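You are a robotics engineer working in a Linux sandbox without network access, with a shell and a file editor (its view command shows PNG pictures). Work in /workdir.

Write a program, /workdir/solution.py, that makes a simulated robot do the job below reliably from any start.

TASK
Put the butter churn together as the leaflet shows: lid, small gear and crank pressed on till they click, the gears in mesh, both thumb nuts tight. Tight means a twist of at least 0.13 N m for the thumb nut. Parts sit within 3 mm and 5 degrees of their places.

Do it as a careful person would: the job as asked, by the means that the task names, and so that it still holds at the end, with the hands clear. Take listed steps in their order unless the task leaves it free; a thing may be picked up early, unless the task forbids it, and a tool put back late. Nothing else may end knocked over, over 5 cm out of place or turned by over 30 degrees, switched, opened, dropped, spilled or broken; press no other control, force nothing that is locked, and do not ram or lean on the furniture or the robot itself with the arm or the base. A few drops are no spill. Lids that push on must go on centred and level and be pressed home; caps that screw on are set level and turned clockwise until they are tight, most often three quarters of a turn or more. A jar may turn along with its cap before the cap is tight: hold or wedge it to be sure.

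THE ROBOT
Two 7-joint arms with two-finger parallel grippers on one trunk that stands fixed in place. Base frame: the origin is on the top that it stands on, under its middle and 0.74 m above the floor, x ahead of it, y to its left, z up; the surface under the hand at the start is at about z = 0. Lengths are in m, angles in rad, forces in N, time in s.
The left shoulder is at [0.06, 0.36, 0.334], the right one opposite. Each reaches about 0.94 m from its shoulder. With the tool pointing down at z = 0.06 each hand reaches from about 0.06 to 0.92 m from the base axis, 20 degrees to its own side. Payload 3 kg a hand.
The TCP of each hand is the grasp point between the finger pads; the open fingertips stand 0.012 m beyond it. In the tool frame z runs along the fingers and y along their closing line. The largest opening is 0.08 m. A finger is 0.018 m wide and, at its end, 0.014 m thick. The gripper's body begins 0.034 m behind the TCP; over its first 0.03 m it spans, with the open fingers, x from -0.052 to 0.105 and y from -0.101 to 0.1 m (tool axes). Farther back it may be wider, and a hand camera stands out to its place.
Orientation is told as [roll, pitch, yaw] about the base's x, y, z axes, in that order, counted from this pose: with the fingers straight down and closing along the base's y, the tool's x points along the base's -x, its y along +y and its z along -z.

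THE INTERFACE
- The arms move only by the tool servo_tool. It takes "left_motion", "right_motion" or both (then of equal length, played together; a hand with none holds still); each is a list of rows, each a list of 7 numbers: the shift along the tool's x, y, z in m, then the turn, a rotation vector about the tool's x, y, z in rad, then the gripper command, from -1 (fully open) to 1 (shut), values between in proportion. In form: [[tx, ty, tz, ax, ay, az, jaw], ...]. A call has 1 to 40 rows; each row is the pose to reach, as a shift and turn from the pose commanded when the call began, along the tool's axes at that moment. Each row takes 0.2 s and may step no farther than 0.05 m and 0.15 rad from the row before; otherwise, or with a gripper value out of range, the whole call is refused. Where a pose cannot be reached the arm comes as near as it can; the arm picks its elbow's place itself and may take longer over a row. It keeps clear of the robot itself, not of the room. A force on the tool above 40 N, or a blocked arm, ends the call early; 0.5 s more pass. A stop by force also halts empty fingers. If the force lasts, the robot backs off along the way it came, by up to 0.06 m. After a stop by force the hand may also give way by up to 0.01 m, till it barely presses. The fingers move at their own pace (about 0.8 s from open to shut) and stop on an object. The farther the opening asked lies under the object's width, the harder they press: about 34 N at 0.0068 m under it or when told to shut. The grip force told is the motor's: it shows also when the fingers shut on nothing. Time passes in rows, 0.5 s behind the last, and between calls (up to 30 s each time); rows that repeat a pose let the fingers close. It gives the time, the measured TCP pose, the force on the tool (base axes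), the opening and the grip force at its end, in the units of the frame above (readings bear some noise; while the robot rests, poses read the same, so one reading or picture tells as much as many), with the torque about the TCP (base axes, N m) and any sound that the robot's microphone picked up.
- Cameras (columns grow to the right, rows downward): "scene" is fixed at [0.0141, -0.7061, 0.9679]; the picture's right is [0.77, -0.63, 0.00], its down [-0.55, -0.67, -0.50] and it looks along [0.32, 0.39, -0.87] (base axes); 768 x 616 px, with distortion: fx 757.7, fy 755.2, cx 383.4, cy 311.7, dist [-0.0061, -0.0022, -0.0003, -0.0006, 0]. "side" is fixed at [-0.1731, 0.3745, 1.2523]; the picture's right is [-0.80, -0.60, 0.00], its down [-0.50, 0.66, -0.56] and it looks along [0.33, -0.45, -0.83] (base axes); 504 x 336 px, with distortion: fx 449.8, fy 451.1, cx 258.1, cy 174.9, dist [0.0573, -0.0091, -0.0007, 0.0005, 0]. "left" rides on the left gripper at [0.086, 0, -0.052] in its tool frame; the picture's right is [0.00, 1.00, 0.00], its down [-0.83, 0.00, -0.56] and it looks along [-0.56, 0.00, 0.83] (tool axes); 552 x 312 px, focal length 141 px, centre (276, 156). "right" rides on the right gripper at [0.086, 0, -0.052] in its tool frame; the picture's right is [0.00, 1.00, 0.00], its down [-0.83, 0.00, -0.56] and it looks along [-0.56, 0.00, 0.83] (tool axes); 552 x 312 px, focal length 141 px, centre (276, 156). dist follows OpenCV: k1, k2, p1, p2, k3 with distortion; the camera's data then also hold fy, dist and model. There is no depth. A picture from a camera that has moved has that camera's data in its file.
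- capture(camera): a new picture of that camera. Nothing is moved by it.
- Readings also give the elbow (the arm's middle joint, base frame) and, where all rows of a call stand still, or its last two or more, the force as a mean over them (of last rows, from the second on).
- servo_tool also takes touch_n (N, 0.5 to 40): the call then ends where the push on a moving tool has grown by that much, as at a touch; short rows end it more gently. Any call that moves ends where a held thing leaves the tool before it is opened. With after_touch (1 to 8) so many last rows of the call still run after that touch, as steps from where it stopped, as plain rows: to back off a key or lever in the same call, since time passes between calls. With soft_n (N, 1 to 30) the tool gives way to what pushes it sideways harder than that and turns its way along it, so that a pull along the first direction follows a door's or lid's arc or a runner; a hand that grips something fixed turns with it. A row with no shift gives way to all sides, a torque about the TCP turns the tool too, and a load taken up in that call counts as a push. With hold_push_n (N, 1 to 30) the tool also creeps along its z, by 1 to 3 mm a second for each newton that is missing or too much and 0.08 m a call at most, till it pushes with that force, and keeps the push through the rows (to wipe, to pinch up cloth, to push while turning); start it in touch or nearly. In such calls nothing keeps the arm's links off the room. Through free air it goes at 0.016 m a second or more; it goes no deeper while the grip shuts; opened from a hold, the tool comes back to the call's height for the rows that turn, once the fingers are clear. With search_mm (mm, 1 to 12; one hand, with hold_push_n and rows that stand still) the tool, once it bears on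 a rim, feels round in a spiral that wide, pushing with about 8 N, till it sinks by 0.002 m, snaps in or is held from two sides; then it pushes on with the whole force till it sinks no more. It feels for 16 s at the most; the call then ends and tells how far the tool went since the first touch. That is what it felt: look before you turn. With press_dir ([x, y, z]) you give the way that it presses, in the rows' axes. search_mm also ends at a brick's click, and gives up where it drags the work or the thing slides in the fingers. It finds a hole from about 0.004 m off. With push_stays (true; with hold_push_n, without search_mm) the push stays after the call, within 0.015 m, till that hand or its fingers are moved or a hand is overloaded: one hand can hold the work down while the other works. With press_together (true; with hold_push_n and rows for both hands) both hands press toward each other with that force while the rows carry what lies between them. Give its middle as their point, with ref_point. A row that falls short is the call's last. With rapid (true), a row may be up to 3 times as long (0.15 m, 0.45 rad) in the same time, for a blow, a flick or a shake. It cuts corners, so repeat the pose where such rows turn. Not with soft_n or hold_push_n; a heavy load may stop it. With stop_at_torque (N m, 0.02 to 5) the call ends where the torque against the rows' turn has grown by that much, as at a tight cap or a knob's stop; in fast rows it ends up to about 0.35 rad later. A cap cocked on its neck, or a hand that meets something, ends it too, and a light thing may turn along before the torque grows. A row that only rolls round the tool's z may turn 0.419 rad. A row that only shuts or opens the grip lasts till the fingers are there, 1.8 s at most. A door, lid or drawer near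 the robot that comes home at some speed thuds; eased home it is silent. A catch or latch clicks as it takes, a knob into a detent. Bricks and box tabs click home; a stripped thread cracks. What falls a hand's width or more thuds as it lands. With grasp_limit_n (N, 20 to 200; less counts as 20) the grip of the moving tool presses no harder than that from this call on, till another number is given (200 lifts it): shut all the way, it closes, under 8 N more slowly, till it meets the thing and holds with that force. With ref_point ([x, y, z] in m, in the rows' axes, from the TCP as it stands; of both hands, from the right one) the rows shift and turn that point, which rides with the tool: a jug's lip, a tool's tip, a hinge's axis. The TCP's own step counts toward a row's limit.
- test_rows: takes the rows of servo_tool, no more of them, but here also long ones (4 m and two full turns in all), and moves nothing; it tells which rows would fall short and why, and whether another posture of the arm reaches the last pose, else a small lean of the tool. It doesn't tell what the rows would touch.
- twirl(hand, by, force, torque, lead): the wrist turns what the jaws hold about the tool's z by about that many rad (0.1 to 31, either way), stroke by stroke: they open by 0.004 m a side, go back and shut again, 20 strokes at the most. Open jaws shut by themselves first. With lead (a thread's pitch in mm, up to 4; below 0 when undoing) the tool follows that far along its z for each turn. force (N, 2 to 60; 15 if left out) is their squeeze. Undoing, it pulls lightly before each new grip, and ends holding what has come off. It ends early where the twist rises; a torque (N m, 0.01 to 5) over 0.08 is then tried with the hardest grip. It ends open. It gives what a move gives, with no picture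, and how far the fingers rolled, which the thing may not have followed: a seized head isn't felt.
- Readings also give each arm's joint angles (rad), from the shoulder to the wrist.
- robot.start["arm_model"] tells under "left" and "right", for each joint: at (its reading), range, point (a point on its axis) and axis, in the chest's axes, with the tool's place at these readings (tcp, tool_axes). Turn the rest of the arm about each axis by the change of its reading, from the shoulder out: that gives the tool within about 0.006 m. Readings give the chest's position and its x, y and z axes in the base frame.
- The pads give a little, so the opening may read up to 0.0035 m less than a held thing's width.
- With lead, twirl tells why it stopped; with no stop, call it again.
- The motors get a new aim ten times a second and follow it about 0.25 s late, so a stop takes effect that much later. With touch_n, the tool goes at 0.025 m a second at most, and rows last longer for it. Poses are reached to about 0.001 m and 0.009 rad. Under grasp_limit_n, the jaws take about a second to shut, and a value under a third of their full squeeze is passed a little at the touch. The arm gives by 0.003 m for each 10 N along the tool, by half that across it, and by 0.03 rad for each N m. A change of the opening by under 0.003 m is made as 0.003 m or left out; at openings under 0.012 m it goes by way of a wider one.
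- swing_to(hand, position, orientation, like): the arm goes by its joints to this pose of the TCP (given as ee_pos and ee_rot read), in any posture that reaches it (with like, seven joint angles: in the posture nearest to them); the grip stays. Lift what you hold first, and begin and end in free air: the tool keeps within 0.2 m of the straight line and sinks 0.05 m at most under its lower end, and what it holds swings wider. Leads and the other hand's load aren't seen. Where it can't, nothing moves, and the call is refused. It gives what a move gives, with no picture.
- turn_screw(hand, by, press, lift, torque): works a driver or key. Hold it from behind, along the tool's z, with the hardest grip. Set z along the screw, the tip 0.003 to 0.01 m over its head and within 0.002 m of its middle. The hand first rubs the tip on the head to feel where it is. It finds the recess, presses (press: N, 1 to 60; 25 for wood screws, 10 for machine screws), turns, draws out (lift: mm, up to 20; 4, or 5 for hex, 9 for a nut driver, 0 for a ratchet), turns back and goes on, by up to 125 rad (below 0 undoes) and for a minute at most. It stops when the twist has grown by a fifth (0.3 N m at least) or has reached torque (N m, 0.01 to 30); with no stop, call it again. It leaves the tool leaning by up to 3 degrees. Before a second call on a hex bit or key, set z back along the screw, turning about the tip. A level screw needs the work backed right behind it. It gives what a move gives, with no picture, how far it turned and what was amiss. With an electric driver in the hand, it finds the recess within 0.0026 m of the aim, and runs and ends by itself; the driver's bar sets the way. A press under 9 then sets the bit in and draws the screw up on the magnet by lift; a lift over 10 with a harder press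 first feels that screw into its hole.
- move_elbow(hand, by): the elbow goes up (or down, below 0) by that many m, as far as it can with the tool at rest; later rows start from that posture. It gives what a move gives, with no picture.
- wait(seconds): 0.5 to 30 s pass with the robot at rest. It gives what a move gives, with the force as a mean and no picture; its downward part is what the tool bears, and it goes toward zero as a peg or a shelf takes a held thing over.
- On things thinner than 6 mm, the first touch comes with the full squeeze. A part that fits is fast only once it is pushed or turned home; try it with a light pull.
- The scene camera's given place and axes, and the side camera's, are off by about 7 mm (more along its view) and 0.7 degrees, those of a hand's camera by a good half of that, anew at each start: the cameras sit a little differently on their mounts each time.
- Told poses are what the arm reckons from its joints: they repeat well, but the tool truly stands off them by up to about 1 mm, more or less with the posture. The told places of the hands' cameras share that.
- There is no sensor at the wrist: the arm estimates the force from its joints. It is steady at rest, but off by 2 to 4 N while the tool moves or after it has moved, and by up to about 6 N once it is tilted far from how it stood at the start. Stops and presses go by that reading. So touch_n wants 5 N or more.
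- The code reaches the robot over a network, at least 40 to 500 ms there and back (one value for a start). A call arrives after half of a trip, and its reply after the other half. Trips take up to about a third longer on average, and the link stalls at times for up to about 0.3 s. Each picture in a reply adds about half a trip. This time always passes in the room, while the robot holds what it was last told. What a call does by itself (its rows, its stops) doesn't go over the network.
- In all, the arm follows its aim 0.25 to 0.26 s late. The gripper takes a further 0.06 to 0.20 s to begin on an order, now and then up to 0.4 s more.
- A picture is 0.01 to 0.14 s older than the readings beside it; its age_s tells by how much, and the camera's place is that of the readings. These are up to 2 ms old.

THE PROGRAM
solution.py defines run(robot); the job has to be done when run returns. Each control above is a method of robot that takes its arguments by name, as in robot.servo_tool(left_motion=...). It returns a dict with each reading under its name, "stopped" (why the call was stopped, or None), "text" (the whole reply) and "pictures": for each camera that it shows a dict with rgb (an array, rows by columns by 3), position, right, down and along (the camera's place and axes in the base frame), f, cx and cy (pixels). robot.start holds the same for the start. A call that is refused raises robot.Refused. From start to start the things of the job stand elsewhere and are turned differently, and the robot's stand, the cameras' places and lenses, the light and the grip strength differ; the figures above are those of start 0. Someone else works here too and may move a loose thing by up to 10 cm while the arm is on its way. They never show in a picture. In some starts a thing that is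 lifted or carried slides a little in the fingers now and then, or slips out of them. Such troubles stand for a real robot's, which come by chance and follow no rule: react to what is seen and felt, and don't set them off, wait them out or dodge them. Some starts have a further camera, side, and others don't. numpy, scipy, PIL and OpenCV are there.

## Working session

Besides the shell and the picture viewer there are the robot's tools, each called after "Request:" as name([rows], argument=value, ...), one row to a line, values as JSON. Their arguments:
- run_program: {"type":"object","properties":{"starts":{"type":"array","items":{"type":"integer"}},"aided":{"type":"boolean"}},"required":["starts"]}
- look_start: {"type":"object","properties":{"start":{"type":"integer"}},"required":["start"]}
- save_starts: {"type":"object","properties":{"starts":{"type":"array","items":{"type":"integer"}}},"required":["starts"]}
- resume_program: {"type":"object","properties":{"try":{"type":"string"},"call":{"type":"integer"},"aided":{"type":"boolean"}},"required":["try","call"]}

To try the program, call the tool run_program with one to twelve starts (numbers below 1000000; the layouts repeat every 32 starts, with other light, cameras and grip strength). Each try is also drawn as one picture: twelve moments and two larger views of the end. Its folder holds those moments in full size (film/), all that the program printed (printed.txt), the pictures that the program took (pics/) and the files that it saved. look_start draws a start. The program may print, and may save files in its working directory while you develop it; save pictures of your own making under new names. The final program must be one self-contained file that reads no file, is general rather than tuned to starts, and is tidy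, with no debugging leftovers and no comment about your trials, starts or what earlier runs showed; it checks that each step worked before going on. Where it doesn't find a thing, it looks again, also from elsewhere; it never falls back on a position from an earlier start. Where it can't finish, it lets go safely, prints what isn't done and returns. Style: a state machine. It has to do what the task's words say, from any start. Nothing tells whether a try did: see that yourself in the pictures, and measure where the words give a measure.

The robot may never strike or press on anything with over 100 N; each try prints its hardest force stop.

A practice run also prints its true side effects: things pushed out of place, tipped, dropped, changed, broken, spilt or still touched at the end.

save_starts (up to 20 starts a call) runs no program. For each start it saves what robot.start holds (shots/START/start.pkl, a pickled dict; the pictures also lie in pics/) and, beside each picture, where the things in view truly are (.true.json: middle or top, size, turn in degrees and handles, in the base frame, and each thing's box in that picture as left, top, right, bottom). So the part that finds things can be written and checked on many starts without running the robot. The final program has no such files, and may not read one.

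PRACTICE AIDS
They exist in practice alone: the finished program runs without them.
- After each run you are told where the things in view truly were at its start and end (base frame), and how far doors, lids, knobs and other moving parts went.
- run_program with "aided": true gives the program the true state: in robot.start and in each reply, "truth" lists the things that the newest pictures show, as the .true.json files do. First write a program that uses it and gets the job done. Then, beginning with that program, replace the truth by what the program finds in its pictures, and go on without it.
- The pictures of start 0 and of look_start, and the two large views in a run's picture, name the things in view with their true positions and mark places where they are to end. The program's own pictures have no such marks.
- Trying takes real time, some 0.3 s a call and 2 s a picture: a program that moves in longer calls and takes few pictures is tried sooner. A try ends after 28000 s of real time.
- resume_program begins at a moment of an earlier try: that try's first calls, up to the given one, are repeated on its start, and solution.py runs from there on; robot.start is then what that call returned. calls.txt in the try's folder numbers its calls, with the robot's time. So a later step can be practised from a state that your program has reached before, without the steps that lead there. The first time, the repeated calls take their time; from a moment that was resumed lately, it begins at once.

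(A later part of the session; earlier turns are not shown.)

```bash
cd /workdir && for s in 60 37 51 32 35 40; do python dev/show.py runs/022_start$s "seat,press,height" | sed 's/<[A-Z0-9]* c[0-9]* t[0-9]*>//g; s/ True//g; s/heard: //g;s/seat [a-z ]*/s /g; s/height \([0-9.]*\) \[ *[-0-9.]* *[-0-9.]* *\([-0-9.]*\) *\]/H\1,\2|/g;s/press/p/g' | tr -d '\n' | tr -s ' ' | cut -c1-900; echo; done
```

```text
 s -0.2 1; H1.34,-3.3|; s 1.3 -2; p -0.2 -1 snap; H1.45,-1.9|; s 11.0 0; s 0.8 2; p -1.6 2 snap; H0.81,-1.4|; s 17.6 1; s -0.1 0; H1.04,-4.5|; s 54.0 0; s -0.0 1; H1.69,-2.5|; s 54.1 0; s -0.2 1; H1.49,-0.8|; s -0.2 1; H1.2,-2.2|; s 12.9 1; s 5.9 1; H1.41,-1.8|; 

 s 0.1 0; H0.96,-2.8|; s 1.5 -4; p -2.3 -1 snap; H1.08,-1.|; s 12.9 1; s 0.7 2; p 0.6 2 ; p -0.6 3 snap; H1.04,-1.2|; s 0.1 1; H1.0,-2.6|; s 54.0 1; s 0.4 2; H1.67,-2.|; s 55.1 0; s 0.1 -2; H0.84,1.1|; s -2.7 -1; H0.78,-2.4|; 

 s -0.2 2; H0.89,-0.2|; s 1.4 2; p -1.4 1 snap; H0.9,-1.1|; s 15.0 0; s 2.6 5; p 1.2 4 snap; H1.1,-1.7|; s 0.0 0; H1.12,0.2|; s 54.8 0; s 0.3 2; H1.6,-1.4|; s 54.2 1; s 0.1 2; H1.97,-1.9|; s False -2.3 8; H0.98,-2.4|; s 14.1 1; s 5.7 1; H1.44,0.8|; s 12.8 2; s 6.0 3; H1.25,-0.8|; s 8.9 0; s 0.5 3; p -0.7 2 snap; H1.42,-3.2|; 

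 s -0.2 0; H1.12,-1.9|; s 1.2 -2; p -1.1 1 snap; H0.96,-1.6|; s 12.9 1; s 0.6 2; p -0.9 2 snap; H0.93,-2.3|; s 17.4 0; s 0.4 1; H0.99,-3.3|; s 55.3 1; s 0.1 2; H0.66,4.5|; 

 s 0.0 0; H1.01,-2.|; s 0.9 -2; p -0.4 -3 snap; H1.39,-1.6|; s 11.7 0; s 0.7 2; p -0.6 5 ; p -1.6 3 snap; H0.95,-2.3|; s 18.1 0; s 7.5 0; s False -0.1 10; H0.99,-1.|; s 54.5 0; s 0.2 1; H1.46,-2.4|; s 54.3 1; s 0.4 1; H1.29,-2.3|; s -0.1 0; H1.15,-2.2|; s 6.1 1; H1.44,-0.2|; s 14.1 1; s 6.0 1; H1.34,-1.6|; s 8.6 0; s 0.5 1; p -0.7 2 snap; H1.19,-3.|; 

 s -0.2 0; H1.24,-3.1|; s 1.4 -2; p -0.3 -1 snap; H1.22,-1.9|; s 12.0 0; s 5.2 2; s 1.4 2; p -0.2 4 snap; H0.9,-2.3|; s 16.6 -2; s -0.2 0; H0.77,-4.4|; s 53.0 0; s -0.3 1; H0.57,-4.9|; s 53.1 1; s 0.1 2; H1.28,-1.6|; s False -3.1 1; H1.45,-3.3|; s 6.0 2; H1.41,-1.7|; s 13.7 -1; s 5.7 2; H1.23,-3.3|; s 8.7 1; s False -0.1 9; p -1.8 2 snap; H1.55,-3.2|; 
```

```bash
cd /workdir && wc -l src/*.py dev/*.py && cat src/a_head.py src/b_shapes.py
```

```text
    89 src/a_head.py
   256 src/b_shapes.py
   116 src/c_kin.py
   119 src/d_arm.py
   156 src/e_room.py
   183 src/f_plan.py
   175 src/g_see.py
   263 src/h_find.py
   337 src/i_job.py
     8 dev/aid.py
    52 dev/ba.py
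    18 dev/cam.py
    21 dev/col.py
    27 dev/ds.py
     9 dev/ed.py
    23 dev/ex1.py
    46 dev/ex10.py
    28 dev/ex11.py
    27 dev/ex12.py
    27 dev/ex2.py
    28 dev/ex3.py
    38 dev/ex4.py
    22 dev/ex5.py
    19 dev/ex6.py
    29 dev/ex7.py
    35 dev/ex8.py
    40 dev/ex9.py
    23 dev/fing.py
   108 dev/fing2.py
    19 dev/fitmast.py
    42 dev/fitmast2.py
    39 dev/fitmast3.py
    32 dev/fitmast4.py
    20 dev/kin.py
    25 dev/lay.py
    14 dev/lay2.py
    78 dev/lib0.py
    13 dev/load.py
    28 dev/logger.py
    26 dev/meas.py
    21 dev/meas2.py
     9 dev/meas3.py
    17 dev/mont.py
    22 dev/ov.py
    93 dev/plantest.py
    53 dev/runlog.py
    26 dev/show.py
    92 dev/sim.py
    12 dev/sv1.py
    10 dev/t1.py
     4 dev/t10.py
     5 dev/t11.py
    14 dev/t12.py
    12 dev/t13.py
    24 dev/t14.py
     7 dev/t15.py
     4 dev/t16.py
    11 dev/t17.py
    38 dev/t2.py
    15 dev/t3.py
    15 dev/t4.py
    23 dev/t5.py
    11 dev/t6.py
    13 dev/t7.py
     7 dev/t8.py
    21 dev/t9.py
    32 dev/tab.py
    27 dev/tab2.py
    20 dev/tab3.py
    26 dev/tones.py
     8 dev/truth.py
  3350 total
"""Puts the butter churn together with two arms, from what their cameras show.

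Lengths are in metres, angles in radians, poses are 4 x 4 matrices in the base frame.
The tables of shapes are written in millimetres.
"""
from copy import copy
from dataclasses import dataclass, replace
from enum import Enum, auto
from functools import cached_property
from itertools import product

import cv2
import numpy as np
from scipy.spatial.distance import cdist
from scipy.spatial.transform import Rotation

MM = 1e-3
DEG = np.pi / 180


class Trouble(Exception):
    """A step did not work out; the state machine decides what to do about it."""


class Blocked(Trouble):
    """There is no clear way to where an arm was to go; it has not set out."""


# ---------------------------------------------------------------- poses

def shift(x=0.0, y=0.0, z=0.0):
    pose = np.eye(4)
    pose[:3, 3] = x, y, z
    return pose


def turn(x=0.0, y=0.0, z=0.0):
    pose = np.eye(4)
    pose[:3, :3] = cv2.Rodrigues(np.array([x, y, z], float))[0]
    return pose


def inverse(pose):
    return np.linalg.inv(pose)


def apply(pose, points):
    return np.asarray(points) @ pose[:3, :3].T + pose[:3, 3]


def rotvec(pose):
    return Rotation.from_matrix(pose[..., :3, :3]).as_rotvec()


def heading(pose):
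    return np.arctan2(pose[1, 0], pose[0, 0])


def wrap(angle):
    return (angle + np.pi) % (2 * np.pi) - np.pi


def length(vectors):
    return np.sqrt(np.einsum("...i,...i", vectors, vectors))


def unit(vectors):
    return vectors / np.maximum(length(vectors), 1e-12)[..., None]


def grid(*axes):
    return np.stack(np.meshgrid(*axes, indexing="ij"), -1).reshape(-1, len(axes))


def beads(start, end, radius, count):
    """A row of spheres (x, y, z, radius)."""
    return np.c_[np.linspace(start, end, count), np.full(count, radius)]


DOWN = turn(y=np.pi)
ROUND = np.arange(0, 360, 15) * DEG
OUTWARDS = np.c_[np.cos(ROUND), np.sin(ROUND), 0 * ROUND]


def pointing(x, y, z, yaw, lean=0.0):
    """The tool's pose, fingers down; a lean above zero raises the hand's camera."""
    return shift(x, y, z) @ turn(z=yaw) @ turn(y=lean) @ DOWN


# ---------------------------------------------------------------- shapes

def _outside(*excess):
    """Signed distance from how far a point exceeds each of a solid's bounds."""
    excess = np.stack(excess)
    return np.sqrt((np.maximum(excess, 0) ** 2).sum(0)) + np.minimum(excess.max(0), 0)


def _slab(origin, rays, low, high):
    """Where rays enter and leave the space between two bounds."""
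    rays = np.where(np.abs(rays) < 1e-9, 1e-9, rays)
    first, second = (low - origin) / rays, (high - origin) / rays
    return np.minimum(first, second), np.maximum(first, second)


def _line(start, end, step):
    """Points along an edge, each with the edge's direction."""
    start, end = np.asarray(start), np.asarray(end)
    count = int(length(end - start) / step) + 1
    shares = (np.arange(count)[:, None] + 0.5) / count
    return np.c_[start + shares * (end - start), np.tile(unit(end - start), (count, 1))]


class Round:
    """An upright cylinder. Its edges that show are named by b(ottom), s(ides) and t(op)."""

    def __init__(self, radius, bottom, top, colour=None, edges="bst", x=0.0, y=0.0):
        self.radius, self.colour, self.edges = radius * MM, colour, edges
        self.low, self.high = np.array([(x - radius, y - radius, bottom), (x + radius, y + radius, top)]) * MM

    @property
    def middle(self):
        return (self.low + self.high)[:2] / 2

    def distance(self, p):
        return _outside(length(p[..., :2] - self.middle) - self.radius,
                        np.maximum(self.low[2] - p[..., 2], p[..., 2] - self.high[2]))

    def hit(self, origin, rays):
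        start = origin[:2] - self.middle
        speed = (rays[:, :2] ** 2).sum(1) + 1e-12
        nearest = -(rays[:, :2] @ start) / speed
        half = nearest ** 2 - (start @ start - self.radius ** 2) / speed
        enter, leave = _slab(origin[2], rays[:, 2], self.low[2], self.high[2])
        enter = np.maximum(enter, nearest - np.sqrt(np.abs(half)))
        leave = np.minimum(leave, nearest + np.sqrt(np.abs(half)))
        return np.where((half > 0) & (enter < leave) & (enter > 0), enter, np.inf)

    def outline(self, eye, step):
        angles = np.linspace(0, 2 * np.pi, int(2 * np.pi * self.radius / step) + 4, endpoint=False)
        cos, sin = np.cos(angles), np.sin(angles)
        ring = self.middle + self.radius * np.c_[cos, sin]
        rows = [np.c_[ring, 0 * cos + z, -sin, cos, 0 * cos]
                for z, name in ((self.low[2], "b"), (self.high[2], "t")) if name in self.edges]
        x, y = eye[:2] - self.middle
        if "s" in self.edges and np.hypot(x, y) > self.radius:
            for angle in np.arctan2(y, x) + np.array([-1, 1]) * np.arccos(self.radius / np.hypot(x, y)):
                foot = self.middle + self.radius * np.array([np.cos(angle), np.sin(angle)])
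                rows.append(_line([*foot, self.low[2]], [*foot, self.high[2]], step))
        return rows


class Block:
    """A box along its part's axes. Its edges that show are named as a cylinder's."""

    def __init__(self, xs, ys, zs, colour=None, edges="bst"):
        self.low, self.high = np.array([xs, ys, zs]).T * MM
        self.colour, self.edges = colour, edges

    def distance(self, p):
        return _outside(*np.moveaxis(np.maximum(self.low - p, p - self.high), -1, 0))

    def hit(self, origin, rays):
        enter, leave = _slab(origin, rays, self.low, self.high)
        enter = enter.max(1)
        return np.where((enter < leave.min(1)) & (enter > 0), enter, np.inf)

    def outline(self, eye, step):
        (x0, y0, z0), (x1, y1, z1) = self.low, self.high
        corners = [(x0, y0), (x1, y0), (x1, y1), (x0, y1)]
        return [_line(start, end, step) for a, b in zip(corners, corners[1:] + corners[:1])
                for name, start, end in (("b", (*a, z0), (*b, z0)), ("s", (*a, z0), (*a, z1)),
                                         ("t", (*a, z1), (*b, z1))) if name in self.edges]


class Balls:
    """A set of spheres (x, y, z, radius)."""

    colour = None

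    def __init__(self, spheres):
        self.centres, self.radii = spheres[:, :3], spheres[:, 3]
        self.low = (self.centres - self.radii[:, None]).min(0)
        self.high = (self.centres + self.radii[:, None]).max(0)

    def distance(self, p):
        return (cdist(p, self.centres) - self.radii).min(1)

    def hit(self, origin, rays):
        offsets = self.centres - origin
        nearest = rays @ offsets.T
        half = nearest ** 2 - (offsets ** 2).sum(1) + self.radii ** 2
        enter = nearest - np.sqrt(np.abs(half))
        return np.where((half > 0) & (enter > 0), enter, np.inf).min(1)


class Shape:
    """Solids that move together."""

    def __init__(self, *solids):
        self.solids = solids
        self.bounds = Block(*np.c_[np.min([s.low for s in solids], 0), np.max([s.high for s in solids], 0)] / MM)

    def distance(self, pose, points, limit=np.inf):
        """How far the points are from it; beyond the limit, a lower bound will do."""
        local = apply(inverse(pose), points)
        distances = self.bounds.distance(local)
        near = distances < limit
        if near.any():
            distances[near] = np.min([solid.distance(local[near]) for solid in self.solids], 0)
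        return distances

    def hit(self, pose, origin, rays, opaque=False):
        """How far rays of unit length go before they meet it, or else its opaque solids."""
        origin, rays = apply(inverse(pose), origin), rays @ pose[:3, :3]
        enter, leave = _slab(origin, rays, self.bounds.low, self.bounds.high)
        near = enter.max(1) <= leave.min(1)
        depths = np.full(len(rays), np.inf)
        for solid in self.solids:
            if not (opaque and solid.colour == "glass"):
                depths[near] = np.minimum(depths[near], solid.hit(origin, rays[near]))
        return depths

    def spheres(self):
        """Spheres that cover it roughly."""
        size = self.bounds.high - self.bounds.low
        counts = np.ceil(size / max(0.02, size.max() / 5))
        centres = self.bounds.low + (grid(*map(np.arange, counts)) + 0.5) * size / counts
        radius = 0.6 * (size / counts).max()
        centres = centres[self.distance(np.eye(4), centres) < radius]
        return np.c_[centres, np.full(len(centres), radius)]


# ---------------------------------------------------------------- the parts and their places

@dataclass
class Grip:
    """Where the middle of the pads goes, and the closing line; without one, any way round the part's axis."""
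    point: tuple
    width: float
    across: tuple = None
    fits: bool = True


class Kind(Shape):
    """A part: its solids, its grips, and the poses in which it can lie on the table (upright first)."""

    def __init__(self, name, solids, grips=(), rests=(np.eye(4),), symmetry=0):
        super().__init__(*solids)
        self.name, self.grips, self.rests = name, grips, rests
        self.symmetry = symmetry
        self.middle = np.r_[(self.bounds.low + self.bounds.high)[:2] / 2, 0]

    @cached_property
    def samples(self):
        """Points spread through its solids, by colour; the larger a solid looks, the more it has."""
        spread = (np.arange(1, 200)[:, None] * (0.8192, 0.671, 0.5497) + 0.5) % 1
        found = {}
        for solid in self.solids:
            size = np.sort(solid.high - solid.low)
            points = solid.low + spread * (solid.high - solid.low)
            points = points[solid.distance(points) < -min(size[0] / 5, 2 * MM)][:int(min(np.sqrt(size[1] * size[2]), 0.15) / MM / 2)]
            if solid.colour:
                found[solid.colour] = np.vstack([found.get(solid.colour, points[:0]), points])
        return found


def _post(radius, bottom, top, colour, edges="bst", ys=0.0):
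    return [Round(radius, bottom, top, colour, edges, x, ys) for x in (-42, 42)]


LEAFLET = Kind("leaflet", [Block((-210, 210), (-3, 3), (0, 328), "pale"), Block((-210, 210), (0, 70), (60, 290))],
               rests=[shift(y=-0.0965) @ turn(x=-36 * DEG)], symmetry=1)
LEAFLET_HEIGHT = 0.265
JAR = Kind("jar", [Round(58, 0, 125, "glass"), Round(54, 8, 125, "glass", "t")])
PADDLE = Kind("paddle", [Block((-51.5, 51.5), (-3, 3), (0, 62), "wood"), Block((-3, 3), (-51.5, 51.5), (0, 62), "wood"),
                         Round(4, 62, 148, "steel", "st")],
              [Grip((0, 0, 133), 8)], symmetry=4)
LID = Kind("lid", [Round(61, 8, 13, "pale", "t"), Round(54, 0, 8, edges=""), Round(11.5, 13, 24, "brass"),
                   Round(8, 13, 25, "brass", y=36), Round(3, 25, 44, "steel", "st", y=36), *_post(3, 13, 68, "steel", "st")],
           [Grip((0, 0, 21.7), 23)], symmetry=1)
SMALL_GEAR = Kind("small gear", [Round(12.5, 0, 8, "brass"), Round(7.5, 8, 16, "brass"), Round(4.2, 8, 16, edges="t")],
                  [Grip((0, 0, 16), 15)])
LARGE_GEAR = Kind("large gear", [Round(24.5, 0, 8, "red"), Round(9, 8, 20, "red", "s"), Round(9, 20, 48, "steel"),
                                 Round(5, 48, 57, "steel")],
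                  [Grip((0, 0, 39), 18)])
SLEEVE = Kind("sleeve", [Round(8, 0, 32, "black"), Round(4, 0, 32, edges="t")], [Grip((0, 0, 29), 15.8)])
BRIDGE = Kind("bridge", [Block((-54, 54), (-11, 11), (0, 9), "green"), Block((-16, 16), (11, 52), (0, 9), "green"),
                         Round(12.5, 0, 9, edges="t", y=36), Round(9.5, 0, 9, edges="t", y=36), *_post(6, 0, 9, None, "t")],
              [Grip((0, 20.5, 8.7), 63, (0, 1, 0)), Grip((0, 26, 8.7), 32, (1, 0, 0))], symmetry=1)
NUT = Kind("thumb nut", [Round(12.4, 0, 13, "brass"), Round(3.3, 0, 13, edges="t")], [Grip((0, 0, 10.2), 24.5)])
CRANK = Kind("crank", [Round(10.5, 18, 37, "wood", "s", 57.5), Round(6.5, 4, 18, "wood", "s", 57.5),
                       Round(9.5, 0, 16, "steel"), Block((0, 64), (-7, 7), (0, 4), "steel")],
             [Grip((0, 0, 10.7), 19, (0, 1, 0)), Grip((57.5, 0, 28), 21.6, (1, 0, 0), fits=False)],
             rests=[np.eye(4), shift(z=0.0094) @ turn(x=81 * DEG), shift(z=0.0094) @ turn(x=-81 * DEG)], symmetry=1)


@dataclass
class Step:
    """A step of the leaflet: the part's foot in the churn's frame, and its height where the part first meets the churn."""
    kind: Kind
    seat: tuple
    entry: float
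    clicks: bool = False
    thread: float = 0.0

    def pose(self):
        return shift(*np.array(self.seat) * MM)


STEPS = [Step(PADDLE, (0, 0, 8), 125), Step(LID, (0, 0, 117), 156, True), Step(SMALL_GEAR, (0, 0, 143), 156, True),
         Step(LARGE_GEAR, (0, 36, 142), 161), Step(SLEEVE, (42, 0, 130), 185), Step(SLEEVE, (-42, 0, 130), 185),
         Step(BRIDGE, (0, 0, 162), 199), Step(NUT, (42, 0, 171), 185, thread=6), Step(NUT, (-42, 0, 171), 185, thread=6),
         Step(CRANK, (0, 36, 190), 199, True)]


def moved(solid, offset):
    twin = copy(solid)
    twin.low, twin.high = solid.low + offset, solid.high + offset
    return twin


def churn_after(count):
    """The jar with that many parts on. Of the paddle, which may stand turned any way, it has the shaft alone."""
    solids = [moved(solid, step.pose()[:3, 3]) for step in STEPS[:count]
              for solid in (step.kind.solids[-1:] if step.kind is PADDLE else step.kind.solids)]
    return Kind("churn", [*solids[1:], *JAR.solids, *solids[:1]], symmetry=int(count > 1))


@dataclass(eq=False)
class Thing:
    """A shape at a place, and the room that the arms leave round it."""
    kind: Shape
    pose: np.ndarray
    margin: float = 0.006

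    @property
    def upright(self):
        return self.pose[2, 2] > 0.99

    def rim(self):
        """The points of its footprint that lie farthest out, all the way round."""
        footprint = apply(self.pose, np.vstack(list(self.kind.samples.values()))) * (1, 1, 0)
        return footprint[(footprint @ OUTWARDS.T).argmax(0)]
```

```bash
cd /workdir && cat src/i_job.py
```

```text
# ---------------------------------------------------------------- the job

class State(Enum):
    START = auto()
    SURVEY = auto()
    PLAN = auto()
    PICK = auto()
    STAGE = auto()
    AIM = auto()
    SEAT = auto()
    PRESS = auto()
    TIGHTEN = auto()
    CHECK = auto()
    REGRIP = auto()
    RECOVER = auto()
    FINISH = auto()
    END = auto()


class Job:
    """The state machine. Each state is the method of its name, which returns the next state."""

    MOST_TROUBLES = 12
    MOST_STATES = 400
    TIGHT = 0.16
    PITCH = 1 * MM / (2 * np.pi)

    def __init__(self, robot):
        self.room = Room([Arm(robot, name) for name in ("left", "right")])
        self.eyes = Eyes(robot, self.room)
        self.planner = Planner(self.room)
        self.done = self.troubles = 0
        self.choice = self.lane = self.berth = self.part = None
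        self.fast = False

    def run(self):
        state = State.START
        for count in range(self.MOST_STATES):
            DEBUG("state", state.name, self.done)
            try:
                state = getattr(self, state.name.lower())()
            except Blocked as trouble:
                DEBUG("blocked", str(trouble))
                self.troubles += 0.2
                retry = {State.PICK: State.PLAN, State.AIM: State.AIM, State.STAGE: State.STAGE, State.FINISH: State.END}
                state = retry.get(state, State.RECOVER) if self.troubles < self.MOST_TROUBLES else State.END
            except Trouble as trouble:
                print(f"{state.name.lower()}: {trouble}")
                self.troubles += 1
                state = State.END if state is State.FINISH else State.RECOVER
            if state is State.END:
                break
        left = [step.kind.name for step in STEPS[self.done:]]
        print("Not done: " + ", ".join(left) if left else "The butter churn is put together.")

    @property
    def step(self):
        return STEPS[self.done]

    @property
    def arm(self):
        return self.lane.arm

    def loose(self, kind):
        return [thing for thing in self.room.things if thing.kind is kind]

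    def reach(self, lane):
        """Goes to the top of a lane. One that could not be reached is not chosen again."""
        self.room.barred.append(lane)
        self.room.travel(lane.arm, lane.posture)
        self.lane = lane
        lane.arm.move(lane.top)
        self.room.barred.pop()

    def rise(self):
        """Goes straight up to the height of the lane's top."""
        self.arm.move(shift(z=max(self.lane.top[2, 3] - self.arm.pose[2, 3], 0)) @ self.arm.pose)

    def seat_for(self, pose):
        """The step's place on the churn; a part that may be turned any way stays turned as it is."""
        seat = self.room.churn.pose @ self.step.pose()
        return seat if self.step.kind is BRIDGE else shift(*seat[:3, 3]) @ turn(z=heading(pose))

    def goal(self, rise=0.0):
        """The tool's pose with the held part that high above its place."""
        return shift(z=rise) @ self.seat_for(self.arm.pose @ self.arm.hold) @ inverse(self.arm.hold)

    def height(self):
        """How high the held part is above its place."""
        return (self.arm.pose @ self.arm.hold)[2, 3] - self.step.seat[2] * MM

    def let_go(self):
        self.part = Thing(self.arm.load.kind, self.arm.pose @ self.arm.hold)
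        self.arm.relax()
        self.arm.open(self.arm.grip.width * MM + SPARE)

    def take(self, thing, grip, pose):
        """Comes down to a thing and shuts the fingers, which draw it to their middle."""
        arm = self.arm
        arm.settle(shift(z=0.025) @ pose)
        if arm.probe(pose, 9, 4 * MM) and arm.miss(pose) > 2.5 * MM:
            raise Trouble(f"the fingers met something beside the {thing.kind.name}")
        arm.shut()
        hold = inverse(arm.pose) @ thing.pose
        arm.hold, arm.grip = shift(y=-apply(hold, np.array(grip.point) * MM)[1]) @ hold, grip
        DEBUG("take", round(arm.gap / MM, 1), (arm.hold[:3, 3] / MM).round(1))
        if abs(arm.gap - grip.width * MM) > 3 * MM:
            raise Trouble(f"the fingers did not close on the {thing.kind.name}")
        arm.load = thing

    # ------------------------------------------------------------ states

    def start(self):
        room = self.room
        room.table = find_table(self.eyes.first, room.arms)
        for arm in room.arms:
            if arm.pose[2, 3] < 0.33:
                arm.move(shift(z=0.34 - arm.pose[2, 3]) @ arm.pose)
            arm.parked = arm.posture
        for arm in room.arms[::-1]:
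            room.park(arm, room.table.pose[:3, 3])
        return State.SURVEY

    def survey(self):
        churn, wanted = churn_after(self.done), [step.kind for step in STEPS[self.done:]]
        order = [PADDLE, LID, churn, LARGE_GEAR, BRIDGE, CRANK, SLEEVE, NUT, SMALL_GEAR]
        missing = self.eyes.survey([LEAFLET] + sorted(wanted + [churn], key=order.index))
        DEBUG("mounts", [arm.mount for arm in self.room.arms])
        DEBUG("survey", [kind.name for kind in missing], [(t.kind.name, t.pose) for t in self.room.things])
        if LEAFLET in missing or churn in missing:
            raise Trouble("the jar or the leaflet was not found")
        self.room.churn = self.loose(churn)[0]
        self.room.churn.margin = 2 * MM
        return State.PLAN

    def plan(self):
        if self.done == len(STEPS):
            return State.FINISH
        if not self.loose(self.step.kind):
            raise Trouble(f"the {self.step.kind.name} was not found")
        self.choice = self.planner.choose(self.step, self.loose(self.step.kind))
        self.berth, self.fast = None, False
        self.choice.lane.arm.sounds = ""
        return State.PICK

    def pick(self):
        thing, grip, lane = self.choice.thing, self.choice.grip, self.choice.lane
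        lane.arm.open(grip.width * MM + SPARE)
        self.reach(lane)
        planned = thing.pose
        if not self.eyes.review(self.arm, thing):
            return State.PLAN
        self.arm.move(shift(z=HOVER) @ follow(lane.pose, grip, planned, thing.pose))
        view = self.eyes.look(self.arm)
        if self.eyes.locate(thing, view) > 8 * MM:
            self.rise()
            return State.PLAN
        if thing.kind in (NUT, SMALL_GEAR):
            DEBUG("gearlike", thing.kind.name, round(self.eyes.gear_like(thing, [view]), 2))
        self.take(thing, grip, follow(lane.pose, grip, planned, thing.pose))
        self.choice.lane.pose = self.arm.pose
        self.room.things.remove(thing)
        self.rise()
        return State.AIM if self.choice.direct else State.STAGE

    def stage(self):
        """Stands the held part up where it can be taken for its step."""
        arm = self.arm
        self.eyes.measure_hold(arm, self.eyes.look(arm))
        lane = self.planner.staging(arm, self.step, arm.grip, arm.hold)
        if lane is None:
            raise Trouble(f"there is no place to stand the {self.step.kind.name}")
        self.reach(lane)
        if not self.eyes.review(arm, None):
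            return State.STAGE
        self.set_down(lane.pose)
        thing = self.part
        thing.pose = shift(*thing.pose[:2, 3]) @ turn(z=heading(thing.pose))
        self.room.things.append(thing)
        self.rise()
        self.eyes.locate(thing, self.eyes.look(arm))
        return State.PLAN

    def set_down(self, pose):
        self.arm.move(shift(z=0.025) @ pose)
        if not self.arm.probe(shift(z=-0.012) @ pose, 6, 2 * MM):
            raise Trouble("the table was not felt under the part")
        self.let_go()

    def aim(self):
        """Brings the held part over its place, by looking at both in the same picture."""
        arm, step, churn = self.arm, self.step, self.room.churn
        lane = self.planner.fitting(arm, step, arm.grip, arm.hold)
        if lane is None:
            return State.STAGE
        self.reach(lane)
        self.berth = lane
        if not self.eyes.review(arm, churn):
            return State.AIM
        rise = (step.entry - step.seat[2]) * MM + LOOK_RISE
        for _ in range(3):
            arm.settle(self.goal(rise))
            view = self.eyes.look(arm)
            self.eyes.measure_hold(arm, view)
            if self.eyes.locate(churn, view) > 8 * MM:
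                self.rise()
                return State.AIM
            DEBUG("aim", ((self.goal(rise) - arm.pose)[:3, 3] / MM).round(1))
            if arm.miss(self.goal(rise)) < 1.5 * MM:
                arm.settle(self.goal(rise - 0.01))
                return State.SEAT
        raise Trouble(f"the {step.kind.name} does not stay put in the fingers")

    def seat(self):
        """Lowers the part. Where it catches on the way, the hand feels round for the hole, or rocks it into mesh."""
        arm, step = self.arm, self.step
        rock = [(0, 0, 0, 0, 0, angle) for angle in 0.05 * np.r_[1:4, 4:-4:-1, -4:1]]
        for attempt in range(4):
            touched = arm.probe(shift(z=-self.height() - 5 * MM) @ arm.pose, 10, 2.5 * MM)
            DEBUG("seat", step.kind.name, touched, round(self.height() / MM, 1), round(arm.push))
            if self.height() < (step.thread + 3.5) * MM:
                return State.PRESS if step.clicks else State.TIGHTEN if step.thread else State.CHECK
            if step.kind is LARGE_GEAR and self.height() < 12 * MM:
                arm.play(rock, hold_push_n=6)
            else:
                arm.play([np.zeros(6)] * 3, hold_push_n=6, search_mm=4)
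            arm.relax()
        raise Trouble(f"the {step.kind.name} does not go on")

    def press(self):
        arm = self.arm
        for force in (28, 35, 39):
            if "snap" not in arm.sounds:
                arm.relax()
                arm.probe(shift(z=-0.02) @ arm.pose, force, MM)
                DEBUG("press", round(self.height() / MM, 1), round(arm.push), arm.sounds)
        if "snap" not in arm.sounds:
            raise Trouble(f"the {self.step.kind.name} did not click")
        return State.CHECK

    def tighten(self):
        """Turns the nut stroke by stroke, pressing the jar to the table, till it takes a firm twist."""
        arm, sweep = self.arm, min(self.lane.sweep, 4.9)
        self.let_go()
        start = shift(*self.part.pose[:2, 3], arm.pose[2, 3]) @ turn(z=heading(arm.pose @ DOWN)) @ DOWN
        home, turned = arm.posture[6], 0.0
        while turned < 2 * self.step.thread * MM / self.PITCH:
            arm.roll(home - arm.posture[6])
            arm.settle(shift(z=-self.PITCH * min(turned, self.step.thread * MM / self.PITCH)) @ start)
            firm = self.fast
            if firm:
                twists = []
                arm.play([(0, 0, 0, 0, 0, 0, 0.0), (0, 0, 7 * MM, 0, 0, 0)])
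                rest = arm.twist
                for _ in range(8):
                    arm.play([(0, 0, 0, 0, 0, 0.07)])
                    twists.append(arm.twist)
                DEBUG("firm", rest, np.round(twists, 2), round(arm.push))
                tight, self.fast = np.mean(twists[3:]) > self.TIGHT, False
            else:
                rolls = np.linspace(0, sweep, int(sweep / 0.3) + 2)
                self.fast = arm.play([(0, 0, 0, 0, 0, 0, 0.0)] + [(0, 0, 5 * MM, 0, 0, roll) for roll in rolls], stop_at_torque=self.TIGHT)
                tight = False
            turned += abs(arm.posture[6] - home)
            DEBUG("stroke", round(turned, 1), self.fast, round(arm.twist, 2), round(arm.push), round(arm.gap / MM, 1))
            if abs(arm.gap - arm.grip.width * MM) > 3 * MM:
                raise Trouble("the thumb nut is not between the fingers")
            arm.relax()
            arm.open(arm.grip.width * MM + SPARE)
            if tight:
                self.fast = True
                return State.CHECK
        raise Trouble("the thumb nut does not get tight")

    def inspect(self):
        """Looks at the churn from above the part's place, and tells how high the part sits there."""
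        step, churn = self.step, self.room.churn
        view = self.eyes.look(self.arm)
        if step.kind is LID:
            churn.pose = shift(*churn.pose[:3, 3]) @ turn(z=heading(self.part.pose))
        self.eyes.sharpen(churn, [view], 6 * MM)
        self.part.pose = self.seat_for(self.part.pose)
        height = self.eyes.height_of(self.part, view)
        if height is None:
            raise Trouble(f"the {step.kind.name} does not show in its place")
        return height

    def check(self):
        """Lets go, and looks whether the part sits in its place."""
        if self.arm.load:
            self.let_go()
        self.arm.move(shift(z=0.04) @ self.arm.pose)
        if self.inspect() > 3.5 * MM:
            raise Trouble(f"the {self.step.kind.name} sits too high")
        self.rise()
        self.done, self.berth = self.done + 1, None
        self.room.churn.kind = churn_after(self.done)
        return State.PLAN

    def regrip(self):
        """Takes hold again of a part that may have stayed on the churn."""
        arm, berth, self.berth = self.berth.arm, self.berth, None
        arm.open(arm.grip.width * MM + SPARE)
        self.reach(berth)
        self.part = Thing(self.step.kind, berth.pose @ arm.hold)
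        arm.move(self.goal(0.06))
        height = max(self.inspect(), 0.0)
        self.part.pose = shift(z=height) @ self.part.pose
        self.berth = berth
        self.take(self.part, arm.grip, self.goal(height))
        return State.SEAT

    def recover(self):
        """Frees the hand: a part that is nearly home stays there, any other goes back to where it was taken."""
        if self.lane:
            arm = self.arm
            if arm.gap < 3 * MM:
                arm.load = None
            if arm.load and not (self.berth and self.height() < 8 * MM):
                arm.grip, self.berth = replace(arm.grip, width=arm.gap / MM), None
                self.rise()
                self.reach(self.choice.lane)
                self.set_down(self.choice.lane.pose)
            arm.open(arm.gap + SPARE)
            self.rise()
        return State.FINISH if self.troubles >= self.MOST_TROUBLES else State.REGRIP if self.berth else State.SURVEY

    def finish(self):
        for arm in self.room.arms:
            self.room.swing(arm, arm.parked)
        return State.END


def run(robot):
    Job(robot).run()
```

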